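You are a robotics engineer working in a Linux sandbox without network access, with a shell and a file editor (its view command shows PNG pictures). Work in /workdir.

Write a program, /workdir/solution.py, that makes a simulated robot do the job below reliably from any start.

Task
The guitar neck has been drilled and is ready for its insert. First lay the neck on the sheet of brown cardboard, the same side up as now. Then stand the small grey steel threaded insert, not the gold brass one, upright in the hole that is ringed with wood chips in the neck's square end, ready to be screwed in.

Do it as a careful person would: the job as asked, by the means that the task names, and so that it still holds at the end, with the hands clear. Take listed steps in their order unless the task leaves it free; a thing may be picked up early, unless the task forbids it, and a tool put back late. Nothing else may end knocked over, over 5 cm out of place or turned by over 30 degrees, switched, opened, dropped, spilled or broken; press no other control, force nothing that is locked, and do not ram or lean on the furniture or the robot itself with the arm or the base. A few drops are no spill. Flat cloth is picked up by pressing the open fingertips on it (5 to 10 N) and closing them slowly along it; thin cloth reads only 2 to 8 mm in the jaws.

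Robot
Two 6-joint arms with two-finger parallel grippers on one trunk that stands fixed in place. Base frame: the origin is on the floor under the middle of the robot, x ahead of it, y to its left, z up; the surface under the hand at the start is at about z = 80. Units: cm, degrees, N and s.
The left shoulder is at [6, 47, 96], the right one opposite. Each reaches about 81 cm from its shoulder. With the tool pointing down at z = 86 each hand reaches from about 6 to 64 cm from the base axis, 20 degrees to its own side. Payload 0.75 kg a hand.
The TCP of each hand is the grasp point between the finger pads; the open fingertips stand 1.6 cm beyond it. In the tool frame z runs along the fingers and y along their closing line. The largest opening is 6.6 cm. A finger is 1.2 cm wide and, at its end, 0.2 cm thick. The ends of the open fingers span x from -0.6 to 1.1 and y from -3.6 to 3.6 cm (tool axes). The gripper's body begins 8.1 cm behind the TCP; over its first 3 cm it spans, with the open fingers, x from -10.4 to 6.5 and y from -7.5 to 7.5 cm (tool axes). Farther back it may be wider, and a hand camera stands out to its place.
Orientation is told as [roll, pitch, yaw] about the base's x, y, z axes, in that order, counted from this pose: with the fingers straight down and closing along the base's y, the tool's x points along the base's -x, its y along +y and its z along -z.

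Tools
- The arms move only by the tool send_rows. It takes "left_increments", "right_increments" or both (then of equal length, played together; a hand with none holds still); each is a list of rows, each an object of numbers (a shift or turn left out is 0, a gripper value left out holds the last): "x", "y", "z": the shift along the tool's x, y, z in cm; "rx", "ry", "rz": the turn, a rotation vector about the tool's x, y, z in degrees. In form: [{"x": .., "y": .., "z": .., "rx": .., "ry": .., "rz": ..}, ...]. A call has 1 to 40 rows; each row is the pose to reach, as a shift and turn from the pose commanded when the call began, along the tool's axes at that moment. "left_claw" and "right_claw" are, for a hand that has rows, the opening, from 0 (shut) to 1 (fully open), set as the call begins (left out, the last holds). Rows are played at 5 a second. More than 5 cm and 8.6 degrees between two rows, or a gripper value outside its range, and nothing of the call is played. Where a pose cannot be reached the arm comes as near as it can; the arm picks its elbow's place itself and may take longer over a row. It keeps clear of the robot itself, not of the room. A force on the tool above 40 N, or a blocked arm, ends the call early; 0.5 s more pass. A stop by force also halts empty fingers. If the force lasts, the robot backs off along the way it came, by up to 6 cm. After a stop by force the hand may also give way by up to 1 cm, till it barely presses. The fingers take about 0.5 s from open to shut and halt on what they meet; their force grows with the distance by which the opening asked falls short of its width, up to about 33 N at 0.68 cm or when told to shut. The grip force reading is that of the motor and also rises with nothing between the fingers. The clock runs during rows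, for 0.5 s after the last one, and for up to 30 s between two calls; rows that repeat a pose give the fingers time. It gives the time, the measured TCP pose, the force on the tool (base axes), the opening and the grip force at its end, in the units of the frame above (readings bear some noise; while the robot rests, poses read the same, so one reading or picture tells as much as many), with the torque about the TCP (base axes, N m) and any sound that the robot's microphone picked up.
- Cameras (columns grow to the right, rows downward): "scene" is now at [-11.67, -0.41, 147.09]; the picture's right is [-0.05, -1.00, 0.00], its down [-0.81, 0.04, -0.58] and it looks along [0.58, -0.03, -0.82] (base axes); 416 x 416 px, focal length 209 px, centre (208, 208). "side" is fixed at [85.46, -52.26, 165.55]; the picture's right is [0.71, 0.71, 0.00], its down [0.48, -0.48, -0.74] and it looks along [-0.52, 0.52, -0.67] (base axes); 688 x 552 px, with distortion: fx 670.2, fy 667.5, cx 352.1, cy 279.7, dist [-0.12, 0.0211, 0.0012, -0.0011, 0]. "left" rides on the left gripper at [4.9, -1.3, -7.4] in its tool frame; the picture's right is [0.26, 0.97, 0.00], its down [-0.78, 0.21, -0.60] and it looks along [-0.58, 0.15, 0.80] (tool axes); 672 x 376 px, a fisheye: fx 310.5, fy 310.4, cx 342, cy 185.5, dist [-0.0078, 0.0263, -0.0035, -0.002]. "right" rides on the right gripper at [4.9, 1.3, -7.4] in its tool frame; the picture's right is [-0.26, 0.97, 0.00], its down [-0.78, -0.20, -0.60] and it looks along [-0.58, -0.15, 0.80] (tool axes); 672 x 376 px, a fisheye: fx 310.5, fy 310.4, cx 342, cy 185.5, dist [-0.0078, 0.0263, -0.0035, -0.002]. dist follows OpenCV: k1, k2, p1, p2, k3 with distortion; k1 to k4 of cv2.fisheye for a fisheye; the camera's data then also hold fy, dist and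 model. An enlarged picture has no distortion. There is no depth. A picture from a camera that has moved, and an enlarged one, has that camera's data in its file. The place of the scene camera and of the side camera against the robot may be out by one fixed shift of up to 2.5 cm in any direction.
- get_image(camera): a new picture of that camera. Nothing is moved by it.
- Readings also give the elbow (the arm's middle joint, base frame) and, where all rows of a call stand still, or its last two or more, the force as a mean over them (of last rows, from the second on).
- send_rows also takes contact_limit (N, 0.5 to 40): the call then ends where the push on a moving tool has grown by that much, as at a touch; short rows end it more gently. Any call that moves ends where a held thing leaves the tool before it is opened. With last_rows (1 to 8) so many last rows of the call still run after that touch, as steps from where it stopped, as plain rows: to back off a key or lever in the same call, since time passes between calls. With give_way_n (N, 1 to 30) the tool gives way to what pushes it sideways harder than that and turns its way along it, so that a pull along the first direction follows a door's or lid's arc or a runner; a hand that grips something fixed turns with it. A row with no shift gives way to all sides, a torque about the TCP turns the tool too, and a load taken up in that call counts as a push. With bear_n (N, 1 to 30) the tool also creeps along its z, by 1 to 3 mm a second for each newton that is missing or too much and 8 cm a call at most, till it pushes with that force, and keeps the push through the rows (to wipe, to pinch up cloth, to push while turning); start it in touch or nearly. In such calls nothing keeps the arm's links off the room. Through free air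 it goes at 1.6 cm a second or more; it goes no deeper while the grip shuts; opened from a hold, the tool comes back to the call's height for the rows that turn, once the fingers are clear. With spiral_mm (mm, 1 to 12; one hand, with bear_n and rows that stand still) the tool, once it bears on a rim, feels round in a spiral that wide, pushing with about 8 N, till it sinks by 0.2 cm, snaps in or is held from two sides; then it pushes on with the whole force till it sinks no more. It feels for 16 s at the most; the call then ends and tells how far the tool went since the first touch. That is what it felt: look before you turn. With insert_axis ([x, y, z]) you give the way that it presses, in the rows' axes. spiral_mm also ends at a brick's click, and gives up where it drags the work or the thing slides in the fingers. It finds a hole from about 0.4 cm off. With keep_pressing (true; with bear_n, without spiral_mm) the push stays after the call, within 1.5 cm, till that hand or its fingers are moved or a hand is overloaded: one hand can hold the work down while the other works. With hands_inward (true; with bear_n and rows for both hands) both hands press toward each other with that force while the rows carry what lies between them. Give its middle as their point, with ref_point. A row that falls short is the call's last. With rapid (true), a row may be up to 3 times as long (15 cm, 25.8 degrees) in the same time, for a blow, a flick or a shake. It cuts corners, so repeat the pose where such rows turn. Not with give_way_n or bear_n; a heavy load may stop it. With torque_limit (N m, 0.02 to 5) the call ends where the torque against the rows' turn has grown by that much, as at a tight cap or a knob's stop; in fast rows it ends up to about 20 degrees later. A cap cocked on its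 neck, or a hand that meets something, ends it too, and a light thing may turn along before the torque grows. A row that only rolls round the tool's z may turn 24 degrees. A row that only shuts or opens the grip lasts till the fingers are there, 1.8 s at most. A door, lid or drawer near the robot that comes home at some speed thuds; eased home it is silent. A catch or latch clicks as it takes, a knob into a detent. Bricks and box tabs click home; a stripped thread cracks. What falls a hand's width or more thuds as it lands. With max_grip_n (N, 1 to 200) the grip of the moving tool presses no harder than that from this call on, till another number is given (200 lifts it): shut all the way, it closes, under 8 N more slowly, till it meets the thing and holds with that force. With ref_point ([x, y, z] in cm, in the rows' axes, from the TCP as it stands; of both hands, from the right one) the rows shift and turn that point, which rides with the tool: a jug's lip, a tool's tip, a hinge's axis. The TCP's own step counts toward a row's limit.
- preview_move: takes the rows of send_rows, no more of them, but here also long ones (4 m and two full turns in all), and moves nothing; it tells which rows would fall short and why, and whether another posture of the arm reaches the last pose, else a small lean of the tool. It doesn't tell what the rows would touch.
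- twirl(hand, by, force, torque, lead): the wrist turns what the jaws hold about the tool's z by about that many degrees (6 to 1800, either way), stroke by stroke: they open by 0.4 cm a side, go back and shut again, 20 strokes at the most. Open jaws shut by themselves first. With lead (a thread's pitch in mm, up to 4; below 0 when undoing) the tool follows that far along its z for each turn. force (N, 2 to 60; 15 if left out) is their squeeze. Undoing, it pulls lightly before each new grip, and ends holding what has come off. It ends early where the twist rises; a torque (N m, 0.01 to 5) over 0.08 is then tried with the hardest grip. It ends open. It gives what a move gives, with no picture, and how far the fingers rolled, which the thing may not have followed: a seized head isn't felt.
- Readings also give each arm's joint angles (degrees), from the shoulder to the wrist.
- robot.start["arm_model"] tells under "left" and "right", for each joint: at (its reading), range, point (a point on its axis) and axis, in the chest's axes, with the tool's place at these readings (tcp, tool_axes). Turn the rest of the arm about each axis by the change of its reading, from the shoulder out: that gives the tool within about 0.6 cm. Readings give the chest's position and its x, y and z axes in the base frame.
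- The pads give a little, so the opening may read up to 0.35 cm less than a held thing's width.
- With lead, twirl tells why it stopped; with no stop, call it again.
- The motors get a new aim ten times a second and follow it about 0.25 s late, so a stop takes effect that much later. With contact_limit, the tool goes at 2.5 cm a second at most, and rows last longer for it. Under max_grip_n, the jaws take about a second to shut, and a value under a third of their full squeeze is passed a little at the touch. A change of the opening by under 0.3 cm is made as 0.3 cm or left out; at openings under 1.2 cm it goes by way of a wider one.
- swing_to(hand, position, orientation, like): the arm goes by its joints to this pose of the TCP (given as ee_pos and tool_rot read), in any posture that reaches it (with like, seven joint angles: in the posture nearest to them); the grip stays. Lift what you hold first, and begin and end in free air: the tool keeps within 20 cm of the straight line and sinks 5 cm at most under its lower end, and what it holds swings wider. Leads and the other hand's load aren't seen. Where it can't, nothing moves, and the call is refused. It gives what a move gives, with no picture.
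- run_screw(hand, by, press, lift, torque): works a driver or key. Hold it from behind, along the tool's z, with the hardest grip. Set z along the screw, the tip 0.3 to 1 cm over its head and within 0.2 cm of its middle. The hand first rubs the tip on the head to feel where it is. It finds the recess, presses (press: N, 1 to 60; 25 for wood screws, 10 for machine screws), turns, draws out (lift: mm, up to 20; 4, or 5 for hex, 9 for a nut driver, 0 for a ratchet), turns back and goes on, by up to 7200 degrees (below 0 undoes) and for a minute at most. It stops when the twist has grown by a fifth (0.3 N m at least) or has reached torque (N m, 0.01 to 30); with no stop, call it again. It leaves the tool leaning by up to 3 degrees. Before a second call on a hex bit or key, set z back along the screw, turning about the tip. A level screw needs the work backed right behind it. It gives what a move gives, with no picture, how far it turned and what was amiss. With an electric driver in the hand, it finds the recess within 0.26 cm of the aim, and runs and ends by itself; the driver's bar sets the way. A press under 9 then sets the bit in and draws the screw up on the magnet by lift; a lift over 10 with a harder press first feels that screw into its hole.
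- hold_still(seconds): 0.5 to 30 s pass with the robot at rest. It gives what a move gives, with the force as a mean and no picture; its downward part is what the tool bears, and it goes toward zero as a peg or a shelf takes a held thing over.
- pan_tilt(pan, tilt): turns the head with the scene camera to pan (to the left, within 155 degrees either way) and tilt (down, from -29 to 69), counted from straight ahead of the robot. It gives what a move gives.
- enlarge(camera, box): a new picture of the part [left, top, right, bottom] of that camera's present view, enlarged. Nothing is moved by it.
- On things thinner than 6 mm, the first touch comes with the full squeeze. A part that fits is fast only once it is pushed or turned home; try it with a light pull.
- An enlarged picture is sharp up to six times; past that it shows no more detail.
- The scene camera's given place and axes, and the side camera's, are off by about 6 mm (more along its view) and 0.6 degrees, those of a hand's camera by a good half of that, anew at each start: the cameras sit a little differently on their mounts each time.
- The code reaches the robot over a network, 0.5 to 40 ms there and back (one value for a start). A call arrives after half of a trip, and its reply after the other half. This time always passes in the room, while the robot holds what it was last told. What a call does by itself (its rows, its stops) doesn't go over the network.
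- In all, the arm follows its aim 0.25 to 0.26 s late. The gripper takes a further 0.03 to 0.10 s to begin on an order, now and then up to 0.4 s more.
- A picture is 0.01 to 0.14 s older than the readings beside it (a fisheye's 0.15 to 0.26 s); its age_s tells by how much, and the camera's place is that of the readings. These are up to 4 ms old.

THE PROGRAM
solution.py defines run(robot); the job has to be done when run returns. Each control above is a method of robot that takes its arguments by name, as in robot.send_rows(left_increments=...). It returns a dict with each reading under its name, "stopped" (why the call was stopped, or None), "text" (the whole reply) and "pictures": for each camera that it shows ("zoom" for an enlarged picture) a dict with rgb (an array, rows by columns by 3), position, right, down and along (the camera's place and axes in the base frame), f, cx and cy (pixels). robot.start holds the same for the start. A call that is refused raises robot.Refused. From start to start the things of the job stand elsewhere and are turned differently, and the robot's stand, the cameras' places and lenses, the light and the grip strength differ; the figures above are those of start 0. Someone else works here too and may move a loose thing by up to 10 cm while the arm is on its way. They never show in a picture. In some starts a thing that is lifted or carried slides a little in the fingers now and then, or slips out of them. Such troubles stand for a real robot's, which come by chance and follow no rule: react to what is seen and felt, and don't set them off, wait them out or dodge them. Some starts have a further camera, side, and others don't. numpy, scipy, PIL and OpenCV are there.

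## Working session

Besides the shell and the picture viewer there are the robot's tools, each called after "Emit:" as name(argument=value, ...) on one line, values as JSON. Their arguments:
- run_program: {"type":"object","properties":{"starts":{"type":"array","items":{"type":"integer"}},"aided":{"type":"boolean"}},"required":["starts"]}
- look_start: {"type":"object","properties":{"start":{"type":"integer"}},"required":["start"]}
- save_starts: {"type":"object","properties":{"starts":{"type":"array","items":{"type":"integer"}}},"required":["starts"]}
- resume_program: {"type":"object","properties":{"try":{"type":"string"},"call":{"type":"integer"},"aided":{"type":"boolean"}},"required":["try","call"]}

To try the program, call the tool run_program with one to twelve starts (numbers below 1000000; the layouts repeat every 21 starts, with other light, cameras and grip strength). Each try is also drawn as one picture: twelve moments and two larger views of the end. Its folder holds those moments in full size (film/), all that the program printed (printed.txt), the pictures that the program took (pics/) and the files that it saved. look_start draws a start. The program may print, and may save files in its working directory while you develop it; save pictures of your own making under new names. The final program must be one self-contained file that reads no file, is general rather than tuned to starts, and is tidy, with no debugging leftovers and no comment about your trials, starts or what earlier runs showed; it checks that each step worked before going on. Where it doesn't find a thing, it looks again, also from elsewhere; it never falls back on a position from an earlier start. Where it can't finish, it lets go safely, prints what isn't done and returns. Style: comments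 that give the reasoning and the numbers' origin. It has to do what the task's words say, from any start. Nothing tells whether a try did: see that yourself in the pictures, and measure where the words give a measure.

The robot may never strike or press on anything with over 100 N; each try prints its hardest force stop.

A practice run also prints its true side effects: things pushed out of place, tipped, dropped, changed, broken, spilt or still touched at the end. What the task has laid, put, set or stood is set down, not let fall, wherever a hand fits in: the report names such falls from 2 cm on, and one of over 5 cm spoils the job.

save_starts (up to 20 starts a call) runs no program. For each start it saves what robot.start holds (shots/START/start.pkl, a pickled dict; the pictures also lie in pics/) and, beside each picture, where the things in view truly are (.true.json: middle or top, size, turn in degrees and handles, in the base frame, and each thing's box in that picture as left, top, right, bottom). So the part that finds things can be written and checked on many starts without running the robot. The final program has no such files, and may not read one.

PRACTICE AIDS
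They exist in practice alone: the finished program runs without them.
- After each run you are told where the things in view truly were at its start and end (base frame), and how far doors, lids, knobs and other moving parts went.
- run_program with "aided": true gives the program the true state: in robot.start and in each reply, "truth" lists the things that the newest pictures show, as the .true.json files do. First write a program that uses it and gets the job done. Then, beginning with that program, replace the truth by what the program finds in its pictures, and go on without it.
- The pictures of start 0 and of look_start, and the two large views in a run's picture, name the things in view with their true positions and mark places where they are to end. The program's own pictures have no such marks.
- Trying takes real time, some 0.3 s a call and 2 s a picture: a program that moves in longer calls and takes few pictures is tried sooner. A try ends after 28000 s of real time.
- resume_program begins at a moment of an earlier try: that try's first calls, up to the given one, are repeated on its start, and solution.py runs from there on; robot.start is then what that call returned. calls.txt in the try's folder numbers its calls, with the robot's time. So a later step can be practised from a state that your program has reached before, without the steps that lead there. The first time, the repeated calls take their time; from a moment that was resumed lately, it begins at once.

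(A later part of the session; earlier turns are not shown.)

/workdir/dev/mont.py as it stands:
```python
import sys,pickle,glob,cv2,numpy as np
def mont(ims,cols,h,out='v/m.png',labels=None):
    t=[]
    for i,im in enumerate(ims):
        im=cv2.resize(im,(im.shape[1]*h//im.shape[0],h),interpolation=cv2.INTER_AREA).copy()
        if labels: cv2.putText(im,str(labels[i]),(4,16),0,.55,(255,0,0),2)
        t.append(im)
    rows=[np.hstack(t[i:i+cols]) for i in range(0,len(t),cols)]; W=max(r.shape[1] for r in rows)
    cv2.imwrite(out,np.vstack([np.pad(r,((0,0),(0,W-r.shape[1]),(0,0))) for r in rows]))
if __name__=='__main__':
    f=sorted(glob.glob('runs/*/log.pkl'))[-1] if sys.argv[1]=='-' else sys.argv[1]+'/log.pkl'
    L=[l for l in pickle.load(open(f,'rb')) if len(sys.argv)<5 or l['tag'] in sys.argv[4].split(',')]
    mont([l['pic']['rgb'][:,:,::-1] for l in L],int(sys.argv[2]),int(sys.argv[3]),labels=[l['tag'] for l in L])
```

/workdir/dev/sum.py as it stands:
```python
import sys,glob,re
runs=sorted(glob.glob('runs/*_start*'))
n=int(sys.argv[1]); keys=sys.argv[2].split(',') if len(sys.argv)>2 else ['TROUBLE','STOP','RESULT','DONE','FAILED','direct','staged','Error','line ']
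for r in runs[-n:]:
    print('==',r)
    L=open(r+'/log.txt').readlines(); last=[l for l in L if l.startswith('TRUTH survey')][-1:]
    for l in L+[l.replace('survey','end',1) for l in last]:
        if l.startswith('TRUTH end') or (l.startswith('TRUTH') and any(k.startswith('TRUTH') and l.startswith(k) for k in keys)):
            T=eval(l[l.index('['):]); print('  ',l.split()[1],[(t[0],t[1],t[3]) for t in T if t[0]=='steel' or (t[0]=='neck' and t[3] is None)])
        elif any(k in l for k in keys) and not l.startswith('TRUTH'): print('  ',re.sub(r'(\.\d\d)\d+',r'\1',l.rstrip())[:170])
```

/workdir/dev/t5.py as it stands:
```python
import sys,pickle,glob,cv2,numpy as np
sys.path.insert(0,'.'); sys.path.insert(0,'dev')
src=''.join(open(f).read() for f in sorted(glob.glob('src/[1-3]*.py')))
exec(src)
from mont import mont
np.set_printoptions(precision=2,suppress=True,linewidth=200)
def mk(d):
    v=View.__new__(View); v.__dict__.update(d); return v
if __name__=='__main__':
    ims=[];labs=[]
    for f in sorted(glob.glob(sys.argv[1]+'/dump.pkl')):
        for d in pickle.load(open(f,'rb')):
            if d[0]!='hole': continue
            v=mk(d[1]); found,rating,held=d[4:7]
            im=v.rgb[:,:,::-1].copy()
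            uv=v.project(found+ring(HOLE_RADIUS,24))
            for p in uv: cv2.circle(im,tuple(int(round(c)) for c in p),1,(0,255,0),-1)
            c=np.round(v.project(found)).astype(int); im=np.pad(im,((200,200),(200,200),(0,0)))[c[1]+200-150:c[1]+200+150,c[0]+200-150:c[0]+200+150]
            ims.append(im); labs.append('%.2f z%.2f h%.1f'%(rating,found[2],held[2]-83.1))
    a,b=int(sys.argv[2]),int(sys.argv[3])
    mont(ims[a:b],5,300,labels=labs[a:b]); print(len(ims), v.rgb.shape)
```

Emit:
run_program(starts=[15,16,17,18,19,20,23,33,44,45], aided=true)

```text
start 15: the program ran to its end; ended at 236 s after 192 calls; force stops 0; side effects: none; picture: runs/030_start15/film.png
truly, at the start (base frame, cm): guitar neck middle [26.8, -19.5, 81.3], turned -95.0 degrees; cardboard sheet middle [54.0, 8.0, 80.2], turned -90.0 degrees; steel threaded insert middle [63.0, 17.0, 81.0], turned -90.0 degrees; neck heel hole top [29.1, 6.8, 80.9], turned -95.0 degrees; brass threaded insert middle [63.0, 7.0, 81.0], turned -90.0 degrees
truly, at the end (base frame, cm): guitar neck middle [46.8, 3.7, 81.7], turned -90.0 degrees; cardboard sheet middle [54.1, 8.0, 80.2], turned -90.0 degrees; steel threaded insert middle [47.0, 30.1, 83.7], turned -112.0 degrees; neck heel hole top [47.0, 30.1, 81.3], turned -90.0 degrees; black neck bolt middle [35.0, 65.0, 83.6], turned -90.0 degrees; mahogany trial block middle [35.0, 65.0, 81.4], turned -90.0 degrees; plywood board middle [62.6, -55.1, 97.8], turned -90.0 degrees; long hex key middle [48.3, 70.0, 81.0], turned -90.0 degrees; grip mat middle [63.5, -56.5, 97.2], its own corners [[50.2, -36.0, 97.2], [50.2, -76.1, 97.2], [71.0, -77.4, 97.2], [80.0, -36.0, 97.2]], 100% lying open; drill chuck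 middle [65.0, -55.0, 118.1], turned to 0.0 degrees (shut 0.0, open 360.0); drill press table middle [64.5, -55.6, 95.4], slid to 0.0 (shut 0.0, open 4.0); quill lock lever middle [63.9, -47.5, 128.0], turned to 70.0 degrees (shut 0.0, open 70.0); vise jaw middle [20.8, 83.0, 85.8], slid to 8.0 (shut 0.0, open 9.0); drill quill middle [65.0, -55.0, 128.9], slid to 0.0 (shut 0.0, open 6.0); left bench drawer middle [42.2, 45.0, 67.8], slid to 0.0 (shut 0.0, open 34.0)
truly, parts that move: vise jaw slides from 0 (shut) to 90 (open) mm: 80 at the start, 80 to 80 on the way, 80 at the end; drill press switch turns from -25 (shut) to 25 (open) degrees: -25 at the start, -25 to -25 on the way, -25 at the end; drill chuck turns from 0 (shut) to 360 (open) degrees: 0 at the start, 0 to 0 on the way, 0 at the end; drill press table slides from 0 (shut) to 40 (open) mm: 0 at the start, 0 to 0 on the way, 0 at the end; quill lock lever turns from 0 (shut) to 70 (open) degrees: 70 at the start, 70 to 70 on the way, 70 at the end; drill quill slides from 0 (shut) to 60 (open) mm: 0 at the start, 0 to 0 on the way, 0 at the end; sixth tuner post turns from -720 (shut) to 720 (open) degrees: -0 at the start, -0 to -0 on the way, -0 at the end; left bench drawer slides from 0 (shut) to 340 (open) mm: 0 at the start, 0 to 0 on the way, 0 at the end
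Looking again: the hole is not to be seen.

start 16: the program ran to its end; ended at 154 s after 113 calls; force stops 0; side effects: none; picture: runs/030_start16/film.png
truly, at the start (base frame, cm): guitar neck middle [31.5, -18.4, 81.3], turned -90.0 degrees; cardboard sheet middle [57.7, 6.3, 80.2], turned 90.0 degrees; steel threaded insert middle [48.6, -2.6, 81.0], turned 90.0 degrees; neck heel hole top [31.5, 8.0, 80.9], turned -90.0 degrees; brass threaded insert middle [48.7, 7.4, 81.0], turned 90.0 degrees
truly, at the end (base frame, cm): guitar neck middle [54.7, 4.4, 81.7], turned -96.0 degrees; cardboard sheet middle [57.7, 6.3, 80.2], turned 90.0 degrees; steel threaded insert middle [57.5, 30.6, 83.7], turned 116.0 degrees; neck heel hole top [57.5, 30.6, 81.3], turned -96.0 degrees; black neck bolt middle [35.0, 65.0, 83.6], turned -90.0 degrees; mahogany trial block middle [35.0, 65.0, 81.4], turned -90.0 degrees; plywood board middle [62.6, -55.1, 97.8], turned -90.0 degrees; drill press switch middle [56.7, -54.3, 133.2], turned to -25.0 degrees (shut -25.0, open 25.0); grip mat middle [63.5, -56.5, 97.2], its own corners [[50.2, -36.0, 97.2], [50.2, -76.1, 97.2], [71.0, -77.3, 97.2], [80.0, -36.0, 97.2]], 100% lying open; drill chuck middle [65.0, -55.0, 118.1], turned to 0.0 degrees (shut 0.0, open 360.0); long hex key middle [48.3, 70.0, 81.0], turned -90.0 degrees; drill press table middle [64.5, -55.6, 95.4], slid to 0.0 (shut 0.0, open 4.0); quill lock lever middle [63.9, -47.4, 128.0], turned to 70.0 degrees (shut 0.0, open 70.0); drill quill middle [65.0, -55.0, 128.9], slid to 0.0 (shut 0.0, open 6.0); vise jaw middle [20.8, 83.0, 85.8], slid to 8.0 (shut 0.0, open 9.0); left bench drawer middle [42.2, 45.0, 67.8], slid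 to 0.0 (shut 0.0, open 34.0)
truly, parts that move: vise jaw slides from 0 (shut) to 90 (open) mm: 80 at the start, 80 to 80 on the way, 80 at the end; drill press switch turns from -25 (shut) to 25 (open) degrees: -25 at the start, -25 to -25 on the way, -25 at the end; drill chuck turns from 0 (shut) to 360 (open) degrees: 0 at the start, 0 to 0 on the way, 0 at the end; drill press table slides from 0 (shut) to 40 (open) mm: 0 at the start, 0 to 0 on the way, 0 at the end; quill lock lever turns from 0 (shut) to 70 (open) degrees: 70 at the start, 70 to 70 on the way, 70 at the end; drill quill slides from 0 (shut) to 60 (open) mm: 0 at the start, 0 to 0 on the way, 0 at the end; left bench drawer slides from 0 (shut) to 340 (open) mm: 0 at the start, 0 to 0 on the way, 0 at the end

start 17: the program ran to its end; ended at 215 s after 172 calls; force stops 0; side effects: none; picture: runs/030_start17/film.png
truly, at the start (base frame, cm): guitar neck middle [28.1, 20.2, 81.3], turned 96.0 degrees; cardboard sheet middle [57.8, 0.4, 80.2], turned -84.0 degrees; steel threaded insert middle [65.8, 10.3, 81.0], turned -84.0 degrees; neck heel hole top [30.8, -6.0, 80.9], turned 96.0 degrees; brass threaded insert middle [66.9, 0.3, 81.0], turned -84.0 degrees; black neck bolt middle [35.0, 60.0, 83.6], turned -90.0 degrees
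truly, at the end (base frame, cm): guitar neck middle [51.7, 4.6, 81.7], turned 84.0 degrees; cardboard sheet middle [57.8, 0.4, 80.2], turned -84.0 degrees; steel threaded insert middle [49.1, -21.6, 83.7], turned -113.0 degrees; neck heel hole top [49.1, -21.6, 81.3], turned 84.0 degrees; black neck bolt middle [35.0, 60.0, 83.6], turned -90.0 degrees; mahogany trial block middle [35.0, 60.0, 81.4], turned -90.0 degrees; long hex key middle [48.3, 65.0, 81.0], turned -90.0 degrees; vise jaw middle [20.8, 78.0, 85.8], slid to 8.0 (shut 0.0, open 9.0); plywood board middle [62.6, -60.1, 97.8], turned -90.0 degrees; drill press switch middle [56.7, -59.3, 133.2], turned to -25.0 degrees (shut -25.0, open 25.0); grip mat middle [63.5, -61.5, 97.2], its own corners [[50.2, -41.0, 97.2], [50.2, -81.1, 97.2], [71.0, -82.3, 97.2], [80.0, -41.0, 97.2]], 100% lying open; drill chuck middle [65.0, -60.0, 118.1], turned to 0.0 degrees (shut 0.0, open 360.0); quill lock lever middle [63.9, -52.4, 128.0], turned to 70.0 degrees (shut 0.0, open 70.0); drill press table middle [64.5, -60.6, 95.4], slid to 0.0 (shut 0.0, open 4.0); vise handle middle [12.1, 78.0, 84.0], turned to 7200.0 degrees (shut 0.0, open 8100.0); drill quill middle [65.0, -60.0, 128.9], slid to 0.0 (shut 0.0, open 6.0)
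truly, parts that move: vise jaw slides from 0 (shut) to 90 (open) mm: 80 at the start, 80 to 80 on the way, 80 at the end; vise handle turns from 0 (shut) to 8100 (open) degrees: 7200 at the start, 7200 to 7200 on the way, 7200 at the end; drill press switch turns from -25 (shut) to 25 (open) degrees: -25 at the start, -25 to -25 on the way, -25 at the end; drill chuck turns from 0 (shut) to 360 (open) degrees: 0 at the start, 0 to 0 on the way, 0 at the end; quill lock lever turns from 0 (shut) to 70 (open) degrees: 70 at the start, 70 to 70 on the way, 70 at the end; drill press table slides from 0 (shut) to 40 (open) mm: 0 at the start, 0 to 0 on the way, 0 at the end; drill quill slides from 0 (shut) to 60 (open) mm: 0 at the start, 0 to 0 on the way, 0 at the end; sixth tuner post turns from -720 (shut) to 720 (open) degrees: -0 at the start, -0 to -0 on the way, -0 at the end
Looking again: the steel insert is not where it was expected.

start 18: the program ran to its end; ended at 198 s after 156 calls; force stops 0; side effects: none; picture: runs/030_start18/film.png
truly, at the start (base frame, cm): guitar neck middle [32.8, 24.7, 81.3], turned 83.0 degrees; cardboard sheet middle [61.4, 6.2, 80.2], turned -91.0 degrees; steel threaded insert middle [70.6, 15.0, 81.0], turned -91.0 degrees; neck heel hole top [29.7, -1.5, 80.9], turned 83.0 degrees; brass threaded insert middle [70.4, 5.0, 81.0], turned -91.0 degrees
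truly, at the end (base frame, cm): guitar neck middle [53.6, 11.1, 81.7], turned 83.0 degrees; cardboard sheet middle [61.4, 6.2, 80.2], turned -91.0 degrees; steel threaded insert middle [50.5, -15.0, 83.7], turned -131.0 degrees; neck heel hole top [50.5, -15.0, 81.3], turned 83.0 degrees; black neck bolt middle [35.0, 65.0, 83.6], turned -90.0 degrees; mahogany trial block middle [35.0, 65.0, 81.4], turned -90.0 degrees; plywood board middle [62.6, -55.1, 97.8], turned -90.0 degrees; drill press switch middle [56.7, -54.3, 133.2], turned to -25.0 degrees (shut -25.0, open 25.0); grip mat middle [63.5, -56.5, 97.2], its own corners [[50.2, -36.0, 97.2], [50.2, -76.1, 97.2], [71.0, -77.3, 97.2], [80.0, -36.0, 97.2]], 100% lying open; drill chuck middle [65.0, -55.0, 118.1], turned to 0.0 degrees (shut 0.0, open 360.0); long hex key middle [48.3, 70.0, 81.0], turned -90.0 degrees; drill press table middle [64.5, -55.6, 95.4], slid to 0.0 (shut 0.0, open 4.0); quill lock lever middle [63.9, -47.4, 128.0], turned to 70.0 degrees (shut 0.0, open 70.0); vise jaw middle [20.8, 83.0, 85.8], slid to 8.0 (shut 0.0, open 9.0); drill quill middle [65.0, -55.0, 128.9], slid to 0.0 (shut 0.0, open 6.0); left bench drawer middle [42.2, 45.0, 67.8], slid to 0.0 (shut 0.0, open 34.0)
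truly, parts that move: vise jaw slides from 0 (shut) to 90 (open) mm: 80 at the start, 80 to 80 on the way, 80 at the end; drill chuck turns from 0 (shut) to 360 (open) degrees: 0 at the start, 0 to 0 on the way, 0 at the end; drill press table slides from 0 (shut) to 40 (open) mm: 0 at the start, 0 to 0 on the way, 0 at the end; quill lock lever turns from 0 (shut) to 70 (open) degrees: 70 at the start, 70 to 70 on the way, 70 at the end; drill press switch turns from -25 (shut) to 25 (open) degrees: -25 at the start, -25 to -25 on the way, -25 at the end; drill quill slides from 0 (shut) to 60 (open) mm: 0 at the start, 0 to 0 on the way, 0 at the end; sixth tuner post turns from -720 (shut) to 720 (open) degrees: -0 at the start, -0 to -0 on the way, -0 at the end; left bench drawer slides from 0 (shut) to 340 (open) mm: 0 at the start, 0 to 0 on the way, 0 at the end

start 19: the program ran to its end; ended at 172 s after 128 calls; force stops 0; side effects: none; picture: runs/030_start19/film.png
truly, at the start (base frame, cm): guitar neck middle [28.0, -18.7, 81.3], turned -82.0 degrees; cardboard sheet middle [58.7, 6.8, 80.2], turned 88.0 degrees; steel threaded insert middle [49.4, -1.9, 81.0], turned 88.0 degrees; neck heel hole top [24.2, 7.4, 80.9], turned -82.0 degrees; brass threaded insert middle [49.7, 8.1, 81.0], turned 88.0 degrees
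truly, at the end (base frame, cm): guitar neck middle [54.4, 2.5, 81.7], turned -94.0 degrees; cardboard sheet middle [58.7, 6.8, 80.2], turned 88.0 degrees; steel threaded insert middle [56.3, 28.7, 83.7], turned 122.0 degrees; neck heel hole top [56.3, 28.7, 81.3], turned -94.0 degrees; black neck bolt middle [35.0, 65.0, 83.6], turned -90.0 degrees; mahogany trial block middle [35.0, 65.0, 81.4], turned -90.0 degrees; plywood board middle [62.6, -55.1, 97.8], turned -90.0 degrees; drill chuck middle [65.0, -55.0, 118.1], turned to 0.0 degrees (shut 0.0, open 360.0); grip mat middle [63.5, -56.5, 97.2], its own corners [[50.2, -36.0, 97.2], [50.2, -76.1, 97.2], [71.0, -77.4, 97.2], [80.0, -36.0, 97.2]], 100% lying open; long hex key middle [48.3, 70.0, 81.0], turned -90.0 degrees; drill press table middle [64.5, -55.6, 95.4], slid to 0.0 (shut 0.0, open 4.0); quill lock lever middle [63.9, -47.5, 128.0], turned to 70.0 degrees (shut 0.0, open 70.0); drill quill middle [65.0, -55.0, 128.9], slid to 0.0 (shut 0.0, open 6.0); vise jaw middle [20.8, 83.0, 85.8], slid to 8.0 (shut 0.0, open 9.0); left bench drawer middle [42.2, 45.0, 67.8], slid to 0.0 (shut 0.0, open 34.0)
truly, parts that move: vise jaw slides from 0 (shut) to 90 (open) mm: 80 at the start, 80 to 80 on the way, 80 at the end; drill press switch turns from -25 (shut) to 25 (open) degrees: -25 at the start, -25 to -25 on the way, -25 at the end; drill chuck turns from 0 (shut) to 360 (open) degrees: 0 at the start, 0 to 0 on the way, 0 at the end; drill press table slides from 0 (shut) to 40 (open) mm: 0 at the start, 0 to 0 on the way, 0 at the end; quill lock lever turns from 0 (shut) to 70 (open) degrees: 70 at the start, 70 to 70 on the way, 70 at the end; drill quill slides from 0 (shut) to 60 (open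) mm: 0 at the start, 0 to 0 on the way, 0 at the end; right bench drawer slides from 0 (shut) to 340 (open) mm: 0 at the start, 0 to 0 on the way, 0 at the end; left bench drawer slides from 0 (shut) to 340 (open) mm: 0 at the start, 0 to 0 on the way, 0 at the end
Looking again: the steel insert is not where it was expected.

start 20: the program ran to its end; ended at 168 s after 132 calls; force stops 0; side effects: none; picture: runs/030_start20/film.png
truly, at the start (base frame, cm): guitar neck middle [31.5, -18.4, 81.3], turned -90.0 degrees; cardboard sheet middle [59.0, 3.5, 80.2], turned 91.0 degrees; steel threaded insert middle [50.2, -5.7, 81.0], turned 91.0 degrees; neck heel hole top [31.5, 8.0, 80.9], turned -90.0 degrees; brass threaded insert middle [50.0, 4.3, 81.0], turned 91.0 degrees; right bench drawer middle [42.2, -13.0, 67.8], slid to 0.0 (shut 0.0, open 34.0); plywood board middle [62.6, -55.1, 97.8], turned -90.0 degrees
truly, at the end (base frame, cm): guitar neck middle [56.1, 2.3, 81.7], turned -95.0 degrees; cardboard sheet middle [59.0, 3.5, 80.2], turned 91.0 degrees; steel threaded insert middle [58.2, 28.6, 83.7], turned 127.0 degrees; neck heel hole top [58.2, 28.5, 81.3], turned -95.0 degrees; black neck bolt middle [35.0, 65.0, 83.6], turned -90.0 degrees; mahogany trial block middle [35.0, 65.0, 81.4], turned -90.0 degrees; plywood board middle [62.6, -55.1, 97.8], turned -90.0 degrees; drill chuck middle [65.0, -55.0, 118.1], turned to 0.0 degrees (shut 0.0, open 360.0); grip mat middle [63.5, -56.5, 97.2], its own corners [[50.2, -36.0, 97.2], [50.2, -76.1, 97.2], [71.0, -77.4, 97.2], [80.0, -36.0, 97.2]], 100% lying open; long hex key middle [48.3, 70.0, 81.0], turned -90.0 degrees; drill press table middle [64.5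, -55.6, 95.4], slid to 0.0 (shut 0.0, open 4.0); quill lock lever middle [63.9, -47.5, 128.0], turned to 70.0 degrees (shut 0.0, open 70.0); vise jaw middle [20.8, 83.0, 85.8], slid to 8.0 (shut 0.0, open 9.0); drill quill middle [65.0, -55.0, 128.9], slid to 0.0 (shut 0.0, open 6.0); left bench drawer middle [42.2, 45.0, 67.8], slid to 0.0 (shut 0.0, open 34.0)
truly, parts that move: right bench drawer slides from 0 (shut) to 340 (open) mm: 0 at the start, 0 to 0 on the way, 0 at the end; vise jaw slides from 0 (shut) to 90 (open) mm: 80 at the start, 80 to 80 on the way, 80 at the end; left bench drawer slides from 0 (shut) to 340 (open) mm: 0 at the start, 0 to 0 on the way, 0 at the end; drill press switch turns from -25 (shut) to 25 (open) degrees: -25 at the start, -25 to -25 on the way, -25 at the end; drill chuck turns from 0 (shut) to 360 (open) degrees: 0 at the start, 0 to 0 on the way, 0 at the end; drill press table slides from 0 (shut) to 40 (open) mm: 0 at the start, 0 to 0 on the way, 0 at the end; quill lock lever turns from 0 (shut) to 70 (open) degrees: 70 at the start, 70 to 70 on the way, 70 at the end; drill quill slides from 0 (shut) to 60 (open) mm: 0 at the start, 0 to 0 on the way, 0 at the end
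Looking again: the steel insert is not where it was expected.

start 23: the program ran to its end; ended at 165 s after 128 calls; force stops 0; side effects: none; picture: runs/030_start23/film.png
truly, at the start (base frame, cm): guitar neck middle [23.9, 39.6, 81.3], turned 89.0 degrees; cardboard sheet middle [55.6, 5.2, 80.2], turned 92.0 degrees; steel threaded insert middle [46.9, -4.1, 81.0], turned 92.0 degrees; neck heel hole top [23.7, 13.3, 80.9], turned 89.0 degrees; brass threaded insert middle [46.6, 5.9, 81.0], turned 92.0 degrees; black neck bolt middle [35.0, 65.0, 83.6], turned -90.0 degrees; mahogany trial block middle [35.0, 65.0, 81.4], turned -90.0 degrees; long hex key middle [48.3, 70.0, 81.0], turned -90.0 degrees
truly, at the end (base frame, cm): guitar neck middle [53.3, 10.2, 81.7], turned 86.0 degrees; cardboard sheet middle [55.6, 5.2, 80.2], turned 92.0 degrees; steel threaded insert middle [51.4, -16.1, 83.7], turned 65.0 degrees; neck heel hole top [51.4, -16.1, 81.3], turned 86.0 degrees; black neck bolt middle [35.0, 65.0, 83.6], turned -90.0 degrees; mahogany trial block middle [35.0, 65.0, 81.4], turned -90.0 degrees; plywood board middle [62.6, -55.1, 97.8], turned -90.0 degrees; grip mat middle [63.5, -56.5, 97.2], its own corners [[50.2, -36.0, 97.2], [50.2, -76.1, 97.2], [71.0, -77.4, 97.2], [80.0, -36.0, 97.2]], 100% lying open; drill chuck middle [65.0, -55.0, 118.1], turned to 0.0 degrees (shut 0.0, open 360.0); long hex key middle [48.3, 70.0, 81.0], turned -90.0 degrees; drill press table middle [64.5, -55.6, 95.4], slid to 0.0 (shut 0.0, open 4.0); quill lock lever middle [63.9, -47.5, 128.0], turned to 70.0 degrees (shut 0.0, open 70.0); drill quill middle [65.0, -55.0, 128.9], slid to 0.0 (shut 0.0, open 6.0);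 vise jaw middle [20.8, 83.0, 85.8], slid to 8.0 (shut 0.0, open 9.0)
truly, parts that move: vise jaw slides from 0 (shut) to 90 (open) mm: 80 at the start, 80 to 80 on the way, 80 at the end; drill chuck turns from 0 (shut) to 360 (open) degrees: 0 at the start, 0 to 0 on the way, 0 at the end; drill press table slides from 0 (shut) to 40 (open) mm: 0 at the start, 0 to 0 on the way, 0 at the end; quill lock lever turns from 0 (shut) to 70 (open) degrees: 70 at the start, 70 to 70 on the way, 70 at the end; drill quill slides from 0 (shut) to 60 (open) mm: 0 at the start, 0 to 0 on the way, 0 at the end; drill press switch turns from -25 (shut) to 25 (open) degrees: -25 at the start, -25 to -25 on the way, -25 at the end; vise handle turns from 0 (shut) to 8100 (open) degrees: 7200 at the start, 7200 to 7200 on the way, 7200 at the end; right bench drawer slides from 0 (shut) to 340 (open) mm: 0 at the start, 0 to 0 on the way, 0 at the end
Looking again: the steel insert is not where it was expected.

start 33: the program ran to its end; ended at 146 s after 103 calls; force stops 0; side effects: none; picture: runs/030_start33/film.png
truly, at the start (base frame, cm): guitar neck middle [31.5, -18.4, 81.3], turned -90.0 degrees; cardboard sheet middle [55.2, 8.4, 80.2], turned 88.0 degrees; steel threaded insert middle [45.9, -0.3, 81.0], turned 88.0 degrees; neck heel hole top [31.5, 8.0, 80.9], turned -90.0 degrees; brass threaded insert middle [46.2, 9.7, 81.0], turned 88.0 degrees
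truly, at the end (base frame, cm): guitar neck middle [51.9, 3.1, 81.7], turned -98.0 degrees; cardboard sheet middle [55.2, 8.4, 80.2], turned 88.0 degrees; steel threaded insert middle [55.4, 29.3, 83.7], turned 118.0 degrees; neck heel hole top [55.5, 29.2, 81.3], turned -98.0 degrees; black neck bolt middle [35.0, 65.0, 83.6], turned -90.0 degrees; mahogany trial block middle [35.0, 65.0, 81.4], turned -90.0 degrees; plywood board middle [62.6, -55.1, 97.8], turned -90.0 degrees; drill press switch middle [56.6, -54.3, 133.2], turned to -25.0 degrees (shut -25.0, open 25.0); grip mat middle [63.5, -56.5, 97.2], its own corners [[50.2, -36.0, 97.2], [50.2, -76.1, 97.2], [71.0, -77.4, 97.2], [80.0, -36.0, 97.2]], 100% lying open; drill chuck middle [65.0, -55.0, 118.1], turned to 0.0 degrees (shut 0.0, open 360.0); long hex key middle [48.3, 70.0, 81.0], turned -90.0 degrees; drill press table middle [64.5, -55.6, 95.4], slid to 0.0 (shut 0.0, open 4.0); quill lock lever middle [63.9, -47.5, 128.0], turned to 70.0 degrees (shut 0.0, open 70.0); vise jaw middle [20.8, 83.0, 85.8], slid to 8.0 (shut 0.0, open 9.0); drill quill middle [65.0, -55.0, 128.9], slid to 0.0 (shut 0.0, open 6.0); left bench drawer middle [42.2, 45.0, 67.8], slid to 0.0 (shut 0.0, open 34.0)
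truly, parts that move: vise jaw slides from 0 (shut) to 90 (open) mm: 80 at the start, 80 to 80 on the way, 80 at the end; drill press switch turns from -25 (shut) to 25 (open) degrees: -25 at the start, -25 to -25 on the way, -25 at the end; drill chuck turns from 0 (shut) to 360 (open) degrees: 0 at the start, 0 to 0 on the way, 0 at the end; drill press table slides from 0 (shut) to 40 (open) mm: 0 at the start, 0 to 0 on the way, 0 at the end; quill lock lever turns from 0 (shut) to 70 (open) degrees: 70 at the start, 70 to 70 on the way, 70 at the end; drill quill slides from 0 (shut) to 60 (open) mm: 0 at the start, 0 to 0 on the way, 0 at the end; left bench drawer slides from 0 (shut) to 340 (open) mm: 0 at the start, 0 to 0 on the way, 0 at the end

start 44: the program ran to its end; ended at 309 s after 267 calls; force stops 0; side effects: none; picture: runs/030_start44/film.png
truly, at the start (base frame, cm): guitar neck middle [23.9, 39.6, 81.3], turned 89.0 degrees; cardboard sheet middle [55.6, 5.2, 80.2], turned 92.0 degrees; steel threaded insert middle [46.9, -4.1, 81.0], turned 92.0 degrees; neck heel hole top [23.7, 13.3, 80.9], turned 89.0 degrees; brass threaded insert middle [46.6, 5.9, 81.0], turned 92.0 degrees; left bench drawer middle [42.2, 45.0, 67.8], slid to 0.0 (shut 0.0, open 34.0); black neck bolt middle [35.0, 65.0, 83.6], turned -90.0 degrees; mahogany trial block middle [35.0, 65.0, 81.4], turned -90.0 degrees
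truly, at the end (base frame, cm): guitar neck middle [55.0, 10.1, 81.7], turned 92.0 degrees; cardboard sheet middle [55.6, 5.2, 80.2], turned 92.0 degrees; steel threaded insert middle [55.9, -16.3, 83.7], turned 75.0 degrees; neck heel hole top [55.9, -16.3, 81.3], turned 92.0 degrees; black neck bolt middle [35.0, 65.0, 83.6], turned -90.0 degrees; mahogany trial block middle [35.0, 65.0, 81.4], turned -90.0 degrees; plywood board middle [62.6, -55.1, 97.8], turned -90.0 degrees; drill press switch middle [56.6, -54.3, 133.2], turned to -25.0 degrees (shut -25.0, open 25.0); grip mat middle [63.5, -56.5, 97.2], its own corners [[50.2, -36.0, 97.2], [50.2, -76.1, 97.2], [71.0, -77.4, 97.2], [80.0, -36.0, 97.2]], 100% lying open; drill chuck middle [65.0, -55.0, 118.1], turned to 0.0 degrees (shut 0.0, open 360.0); long hex key middle [48.3, 70.0, 81.0], turned -90.0 degrees; drill press table middle [64.5, -55.6, 95.4], slid to 0.0 (shut 0.0, open 4.0); quill lock lever middle [63.9, -47.5, 128.0], turned to 70.0 degrees (shut 0.0, open 70.0); drill quill middle [65.0, -55.0, 128.9], slid to 0.0 (shut 0.0, open 6.0); vise jaw middle [20.8, 83.0, 85.8], slid to 8.0 (shut 0.0, open 9.0); left bench drawer middle [42.2, 45.0, 67.8], slid to 0.0 (shut 0.0, open 34.0)
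truly, parts that move: left bench drawer slides from 0 (shut) to 340 (open) mm: 0 at the start, 0 to 0 on the way, 0 at the end; vise jaw slides from 0 (shut) to 90 (open) mm: 80 at the start, 80 to 80 on the way, 80 at the end; drill chuck turns from 0 (shut) to 360 (open) degrees: 0 at the start, 0 to 0 on the way, 0 at the end; drill press table slides from 0 (shut) to 40 (open) mm: 0 at the start, 0 to 0 on the way, 0 at the end; quill lock lever turns from 0 (shut) to 70 (open) degrees: 70 at the start, 70 to 70 on the way, 70 at the end; drill quill slides from 0 (shut) to 60 (open) mm: 0 at the start, 0 to 0 on the way, 0 at the end; drill press switch turns from -25 (shut) to 25 (open) degrees: -25 at the start, -25 to -25 on the way, -25 at the end; vise handle turns from 0 (shut) to 8100 (open) degrees: 7200 at the start, 7200 to 7200 on the way, 7200 at the end
Looking again: the steel insert is not where it was expected.
Looking again: the hole is not to be seen.
Looking again: the hole is not to be seen.

start 45: the program ran to its end; ended at 145 s after 103 calls; force stops 0; side effects: none; picture: runs/030_start45/film.png
truly, at the start (base frame, cm): guitar neck middle [31.5, -18.4, 81.3], turned -90.0 degrees; cardboard sheet middle [55.5, 5.5, 80.2], turned 90.0 degrees; steel threaded insert middle [46.5, -3.5, 81.0], turned 90.0 degrees; neck heel hole top [31.5, 8.0, 80.9], turned -90.0 degrees; brass threaded insert middle [46.5, 6.5, 81.0], turned 90.0 degrees
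truly, at the end (base frame, cm): guitar neck middle [51.8, 1.5, 81.7], turned -95.0 degrees; cardboard sheet middle [55.5, 5.5, 80.2], turned 90.0 degrees; steel threaded insert middle [54.0, 27.7, 83.7], turned 105.0 degrees; neck heel hole top [54.0, 27.7, 81.3], turned -95.0 degrees; black neck bolt middle [35.0, 65.0, 83.6], turned -90.0 degrees; mahogany trial block middle [35.0, 65.0, 81.4], turned -90.0 degrees; plywood board middle [62.6, -55.1, 97.8], turned -90.0 degrees; drill press switch middle [56.7, -54.3, 133.2], turned to -25.0 degrees (shut -25.0, open 25.0); grip mat middle [63.5, -56.5, 97.2], its own corners [[50.2, -36.0, 97.2], [50.2, -76.1, 97.2], [71.0, -77.3, 97.2], [80.0, -36.0, 97.2]], 100% lying open; drill chuck middle [65.0, -55.0, 118.1], turned to 0.0 degrees (shut 0.0, open 360.0); long hex key middle [48.3, 70.0, 81.0], turned -90.0 degrees; drill press table middle [64.5, -55.6, 95.4], slid to 0.0 (shut 0.0, open 4.0); quill lock lever middle [63.9, -47.4, 128.0], turned to 70.0 degrees (shut 0.0, open 70.0); vise jaw middle [20.8, 83.0, 85.8], slid to 8.0 (shut 0.0, open 9.0); drill quill middle [65.0, -55.0, 128.9], slid to 0.0 (shut 0.0, open 6.0); left bench drawer middle [42.2, 45.0, 67.8], slid to 0.0 (shut 0.0, open 34.0)
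truly, parts that move: vise jaw slides from 0 (shut) to 90 (open) mm: 80 at the start, 80 to 80 on the way, 80 at the end; drill press switch turns from -25 (shut) to 25 (open) degrees: -25 at the start, -25 to -25 on the way, -25 at the end; drill chuck turns from 0 (shut) to 360 (open) degrees: 0 at the start, 0 to 0 on the way, 0 at the end; drill press table slides from 0 (shut) to 40 (open) mm: 0 at the start, 0 to 0 on the way, 0 at the end; quill lock lever turns from 0 (shut) to 70 (open) degrees: 70 at the start, 70 to 70 on the way, 70 at the end; drill quill slides from 0 (shut) to 60 (open) mm: 0 at the start, 0 to 0 on the way, 0 at the end; left bench drawer slides from 0 (shut) to 340 (open) mm: 0 at the start, 0 to 0 on the way, 0 at the end
```

```bash
cd /workdir && python3 dev/sum.py 10 TROUBLE,RESULT,DONE,FAILED,staged,Error | grep -v 'TROUBLE in hand' | cut -c1-150
```

```text
== runs/030_start15
   RESULT [-0.46  0.1   0.06] 15.26
   TROUBLE the hole is not to be seen
   RESULT [ 0.07 -0.07 -0.04] 0.55
   DONE
   end [('steel', [47.0, 30.1, 83.7], 0), ('neck', [47.0, 30.1, 81.3], None)]
== runs/030_start16
   RESULT [ 0.05  0.06 -0.05] 0.28
   DONE
   end [('steel', [57.5, 30.6, 83.7], 0), ('neck', [57.5, 30.6, 81.3], None)]
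== runs/030_start17
   staged 5.79 left 42.00 [45.93 -5.18 80.4 ]
   TROUBLE the steel insert is not where it was expected
   staged 4.66 left 39.99 [45.77 -2.13 80.4 ]
   RESULT [ 0.04 -0.03 -0.06] 0.48
   DONE
   end [('steel', [49.1, -21.6, 83.7], 0), ('neck', [49.1, -21.6, 81.3], None)]
== runs/030_start18
   staged 5.00 left 53.99 [45.32 -1.7  80.4 ]
   RESULT [0.09 0.04 0.01] 0.96
   DONE
   end [('steel', [50.5, -15.0, 83.7], 0), ('neck', [50.5, -15.0, 81.3], None)]
== runs/030_start19
   TROUBLE the steel insert is not where it was expected
   RESULT [ 0.03 -0.07 -0.05] 0.30
   DONE
   end [('steel', [56.3, 28.7, 83.7], 0), ('neck', [56.3, 28.7, 81.3], None)]
== runs/030_start20
   staged 3.17 right 15.99 [41.3  -1.06 80.4 ]
   TROUBLE the steel insert is not where it was expected
   RESULT [ 0.07  0.01 -0.03] 0.52
   DONE
   end [('steel', [58.2, 28.6, 83.7], 0), ('neck', [58.2, 28.5, 81.3], None)]
== runs/030_start23
   TROUBLE the steel insert is not where it was expected
   RESULT [-0.04  0.03 -0.02] 0.43
   DONE
   end [('steel', [51.4, -16.1, 83.7], 0), ('neck', [51.4, -16.1, 81.3], None)]
== runs/030_start33
   RESULT [ 0.02  0.03 -0.02] 0.02
   DONE
   end [('steel', [55.4, 29.3, 83.7], 0), ('neck', [55.5, 29.2, 81.3], None)]
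== runs/030_start44
   TROUBLE the steel insert is not where it was expected
   TROUBLE the hole is not to be seen
   TROUBLE the hole is not to be seen
   RESULT [-0.01  0.01 -0.1 ] 0.17
   DONE
   end [('steel', [55.9, -16.3, 83.7], 0), ('neck', [55.9, -16.3, 81.3], None)]
== runs/030_start45
   RESULT [ 0.06 -0.08 -0.06] 0.10
   DONE
   end [('steel', [54.0, 27.7, 83.7], 0), ('neck', [54.0, 27.7, 81.3], None)]
```

```bash
cd /workdir && for s in 15 44; do echo == $s; grep '^hole\|^down\|RESULT\|TROUBLE in\|TRUTH over\|TRUTH open\|TRUTH trouble\|^direct' runs/030_start$s/log.txt | sed "s/('guitar[^)]*), //; s/, ('brass.*//" | cut -c1-140; done; grep -B8 -A14 -m1 RESULT runs/030_start15/log.txt | grep -v TRUTH | cut -c1-150; python3 dev/t5.py runs/030_start44 0 15
```

```text
== 15
direct 0.6329204722306064 27.999999999999996
hole [44.27 30.35 82.91] [-0.02 -0.24 -0.19] 0.46
hole [44.11 30.31 83.13] [-0.17 -0.04  0.22] 0.45
hole [44.14 30.42 83.08] [ 0.03  0.1  -0.05] 0.42
hole [44.1  30.3  83.07] [-0.04 -0.11 -0.01] 0.42
hole [44.08 30.33 83.13] [-0.02  0.03  0.06] 0.46
TRUTH over [('steel', [46.7, 30.3, 85.4], -86.0, 4), ('neck', [47.0, 30.2, 81.3], -90.0, None)
down 0.7 [ 0.13 -0.05  0.64]
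down 0.05 [ 0.   -0.02 -0.04]
RESULT [-0.46  0.1   0.06] 15.266161602217586
TRUTH open [('steel', [46.7, 30.2, 83.8], -86.0, 16), ('neck', [47.0, 30.2, 81.3], -90.0, None)
hole [44.07 30.28 83.08] [-0.02 -0.04 -0.02] 0.61
hole [44.79 30.29 83.07] [ 0.72  0.02 -0.02] 0.2
hole [44.3  30.29 82.47] [ 0.23  0.01 -0.62] 0.2
hole [44.42 30.38 83.25] [0.34 0.1  0.17] 0.27
hole [43.86 30.63 82.73] [-0.21  0.35 -0.35] 0.19
hole [44.65 30.39 83.04] [ 0.58  0.11 -0.04] 0.22
hole [44.69 30.32 83.12] [0.62 0.04 0.03] 0.22
hole [44.59 30.39 83.08] [ 0.52  0.11 -0.  ] 0.23
hole [44.79 30.31 83.03] [ 0.72  0.03 -0.05] 0.2
TROUBLE in hand the hole is not to be seen 1.12
TRUTH trouble [('steel', [46.6, 30.1, 85.4], -112.0, 1), ('neck', [47.0, 30.2, 81.3], -90.0, None)
TRUTH trouble [('steel', [63.0, 17.0, 81.0], -117.0, 0), ('neck', [47.0, 30.2, 81.3], -90.0, None)
direct 0.6543558955376294 27.999999999999996
hole [44.27 30.33 83.03] [-0.09 -0.13 -0.07] 0.62
hole [44.2  30.36 83.06] [-0.07  0.03  0.03] 0.56
hole [44.23 30.38 83.05] [ 0.03  0.02 -0.01] 0.51
TRUTH over [('steel', [47.1, 30.1, 84.8], -112.0, 1), ('neck', [47.0, 30.2, 81.3], -90.0, None)
down 0.7 [ 0.05 -0.07  0.58]
down 0.05 [ 0.05 -0.04  0.04]
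RESULT [ 0.07 -0.07 -0.04] 0.5555542520277323
TRUTH open [('steel', [47.0, 30.1, 83.7], -112.0, 0), ('neck', [47.0, 30.1, 81.3], -90.0, None)
== 44
direct 0.0 18.000000000000007
TROUBLE in hand the steel insert is not where it was expected 3.0
TRUTH trouble [('steel', [45.7, -9.7, 81.0], 89.0, 0), ('neck', [55.9, -16.3, 81.3], 92.0, None)
TRUTH trouble [('steel', [45.7, -9.7, 81.0], 89.0, 0), ('neck', [55.9, -16.3, 81.3], 92.0, None)
direct 0.0 17.999999999999986
hole [ 56.15 -18.19  82.84] [ 0.12 -0.38 -0.26] 0.39
hole [ 56.22 -18.19  82.78] [ 0.08  0.   -0.06] 0.35
hole [ 55.95 -17.87  82.87] [-0.27  0.32  0.09] 0.19
hole [ 55.93 -18.28  83.14] [-0.3  -0.09  0.36] 0.38
hole [ 56.22 -18.17  82.78] [ 0.29  0.11 -0.36] 0.33
hole [ 55.95 -18.29  83.17] [ 0.02 -0.01  0.03] 0.35
hole [ 56.16 -18.21  82.85] [ 0.23  0.07 -0.29] 0.37
hole [ 56.08 -18.23  82.95] [-0.08 -0.02  0.1 ] 0.35
hole [ 56.12 -18.21  82.83] [-0.04 -0.   -0.02] 0.34
TROUBLE in hand the hole is not to be seen 1.1
TRUTH trouble [('steel', [56.2, -16.1, 85.1], 77.0, 0), ('neck', [55.9, -16.3, 81.3], 92.0, None)
TRUTH trouble [('steel', [45.8, -9.6, 81.0], 88.0, 0), ('neck', [55.9, -16.3, 81.3], 92.0, None)
direct 0.0 17.999999999999986
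hole [ 56.54 -18.24  82.16] [ 0.59 -0.24 -0.94] 0.38
hole [ 56.33 -18.23  82.43] [-0.21  0.01  0.28] 0.3
hole [ 56.28 -18.22  82.53] [-0.26  0.02  0.37] 0.32
hole [ 56.16 -18.29  82.65] [-0.38 -0.05  0.49] 0.35
hole [ 56.04 -18.32  82.84] [-0.13 -0.03  0.19] 0.35
hole [ 55.83 -18.42  83.11] [-0.21 -0.1   0.27] 0.35
hole [ 56.01 -18.34  82.87] [ 0.18  0.08 -0.24] 0.34
hole [ 55.85 -18.39  83.09] [ 0.02  0.03 -0.01] 0.35
hole [ 56.02 -18.34  82.8 ] [ 0.2   0.08 -0.3 ] 0.36
TROUBLE in hand the hole is not to be seen 1.1
TRUTH trouble [('steel', [56.1, -16.2, 85.5], 77.0, 1), ('neck', [55.9, -16.3, 81.3], 92.0, None)
TRUTH trouble [('steel', [45.9, -9.5, 81.0], 88.0, 0), ('neck', [55.9, -16.3, 81.3], 92.0, None)
direct 0.0 17.999999999999986
hole [ 56.05 -18.3   82.95] [ 0.06 -0.41 -0.15] 0.32
hole [ 55.1  -16.42  84.12] [-0.9   1.47  1.02] 0.32
hole [ 55.86 -18.3   83.21] [-0.14 -0.4   0.11] 0.34
hole [ 55.93 -18.31  83.17] [-0.07 -0.41  0.07] 0.35
hole [ 55.94 -18.29  83.09] [-0.06 -0.39 -0.01] 0.37
hole [ 55.92 -18.3   83.21] [-0.02 -0.01  0.12] 0.35
hole [ 55.33 -18.5   83.83] [-0.59 -0.21  0.62] 0.26
hole [ 55.92 -18.32  83.16] [ 0.   -0.02 -0.05] 0.36
TRUTH over [('steel', [56.2, -16.0, 86.3], 75.0, 1), ('neck', [55.9, -16.3, 81.3], 92.0, None)
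down 0.7 [0.04 0.13 0.64]
down 0.05 [ 0.03  0.01 -0.03]
RESULT [-0.01  0.01 -0.1 ] 0.17442968649170518
TRUTH open [('steel', [55.9, -16.3, 83.7], 75.0, 0), ('neck', [55.9, -16.3, 81.3], 92.0, None)
   left at [43.82 30.27 84.43] miss [ 0.04 -0.01 -0.05] [0.1  0.12 0.1 ] F [3.0, -0.5, 6.8] 1.12
down 0.7 [ 0.13 -0.05  0.64]
   left at [43.69 30.3  83.75] miss [ 0.01 -0.02 -0.08] [ 0.11  0.13 -0.1 ] F [2.4, -2.1, 6.2] 1.12
down 0.05 [ 0.   -0.02 -0.04]
   left at [43.69 30.3  83.74] miss [-0.   -0.   -0.01] [-0.08  0.04 -0.04] F [-1.1, 1.2, -2.4] 1.12
grip [('left', 3.02, 0.0, array([43.72, 30.28, 83.77]))]
socket [-1.69  0.51  1.1 ] [ 6.22 14.72] 0.46 0
socket [-0.13  0.05  0.05] [14.85 -2.65] 0.93 15
RESULT [-0.46  0.1   0.06] 15.266161602217586
   left at [43.75 30.36 83.6 ] miss [-0.02  0.01 -0.1 ] [ 0.3  -0.   -0.17] F [-12.5, 4.5, 2.5] 3.02
   left at [43.8  30.39 83.61] miss [0.04 0.03 0.01] [-0.04 -0.1   0.09] F [4.5, -0.5, 0.5] 3.02
grip [('left', 1.1, 20.1, array([43.82, 30.35, 83.64]))]
socket [ 0.14 -0.03 -0.04] [16.61 -6.26] 0.93 0
held [0.32 0.08 0.4 ] 18.048784567735744
   left at [43.86 30.31 84.92] miss [ 0.04 -0.04  0.08] [-0.16 -0.15 -0.05] F [0.5, 0.9, -11.1] 1.1
   left at [44.49 30.04 85.9 ] miss [ 0.01 -0.02  0.1 ] [-0.16 -0.15  0.05] F [-0.6, 0.6, -9.4] 1.1
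socket [ 0.04 -0.03 -0.04] [16.68 -6.28] 0.92 0
held [0.3  0.07 0.46] 18.125936215961634
hole [44.07 30.28 83.08] [-0.02 -0.04 -0.02] 0.61
   left at [44.29 29.99 85.88] miss [-0.04 -0.11 -0.02] [ 0.35  0.31 -0.4 ] F [13.0, -4.4, -5.3] 1.12
   left at [44.24 30.2  85.28] miss [ 0.04  0.05 -0.04] [ 0.29  0.21 -0.01] F [-0.2, -0.2, 1.6] 1.12
socket [ 0.09  0.   -0.05] [-0.13  0.46] 0.91 0
26 (672, 672, 3)
```

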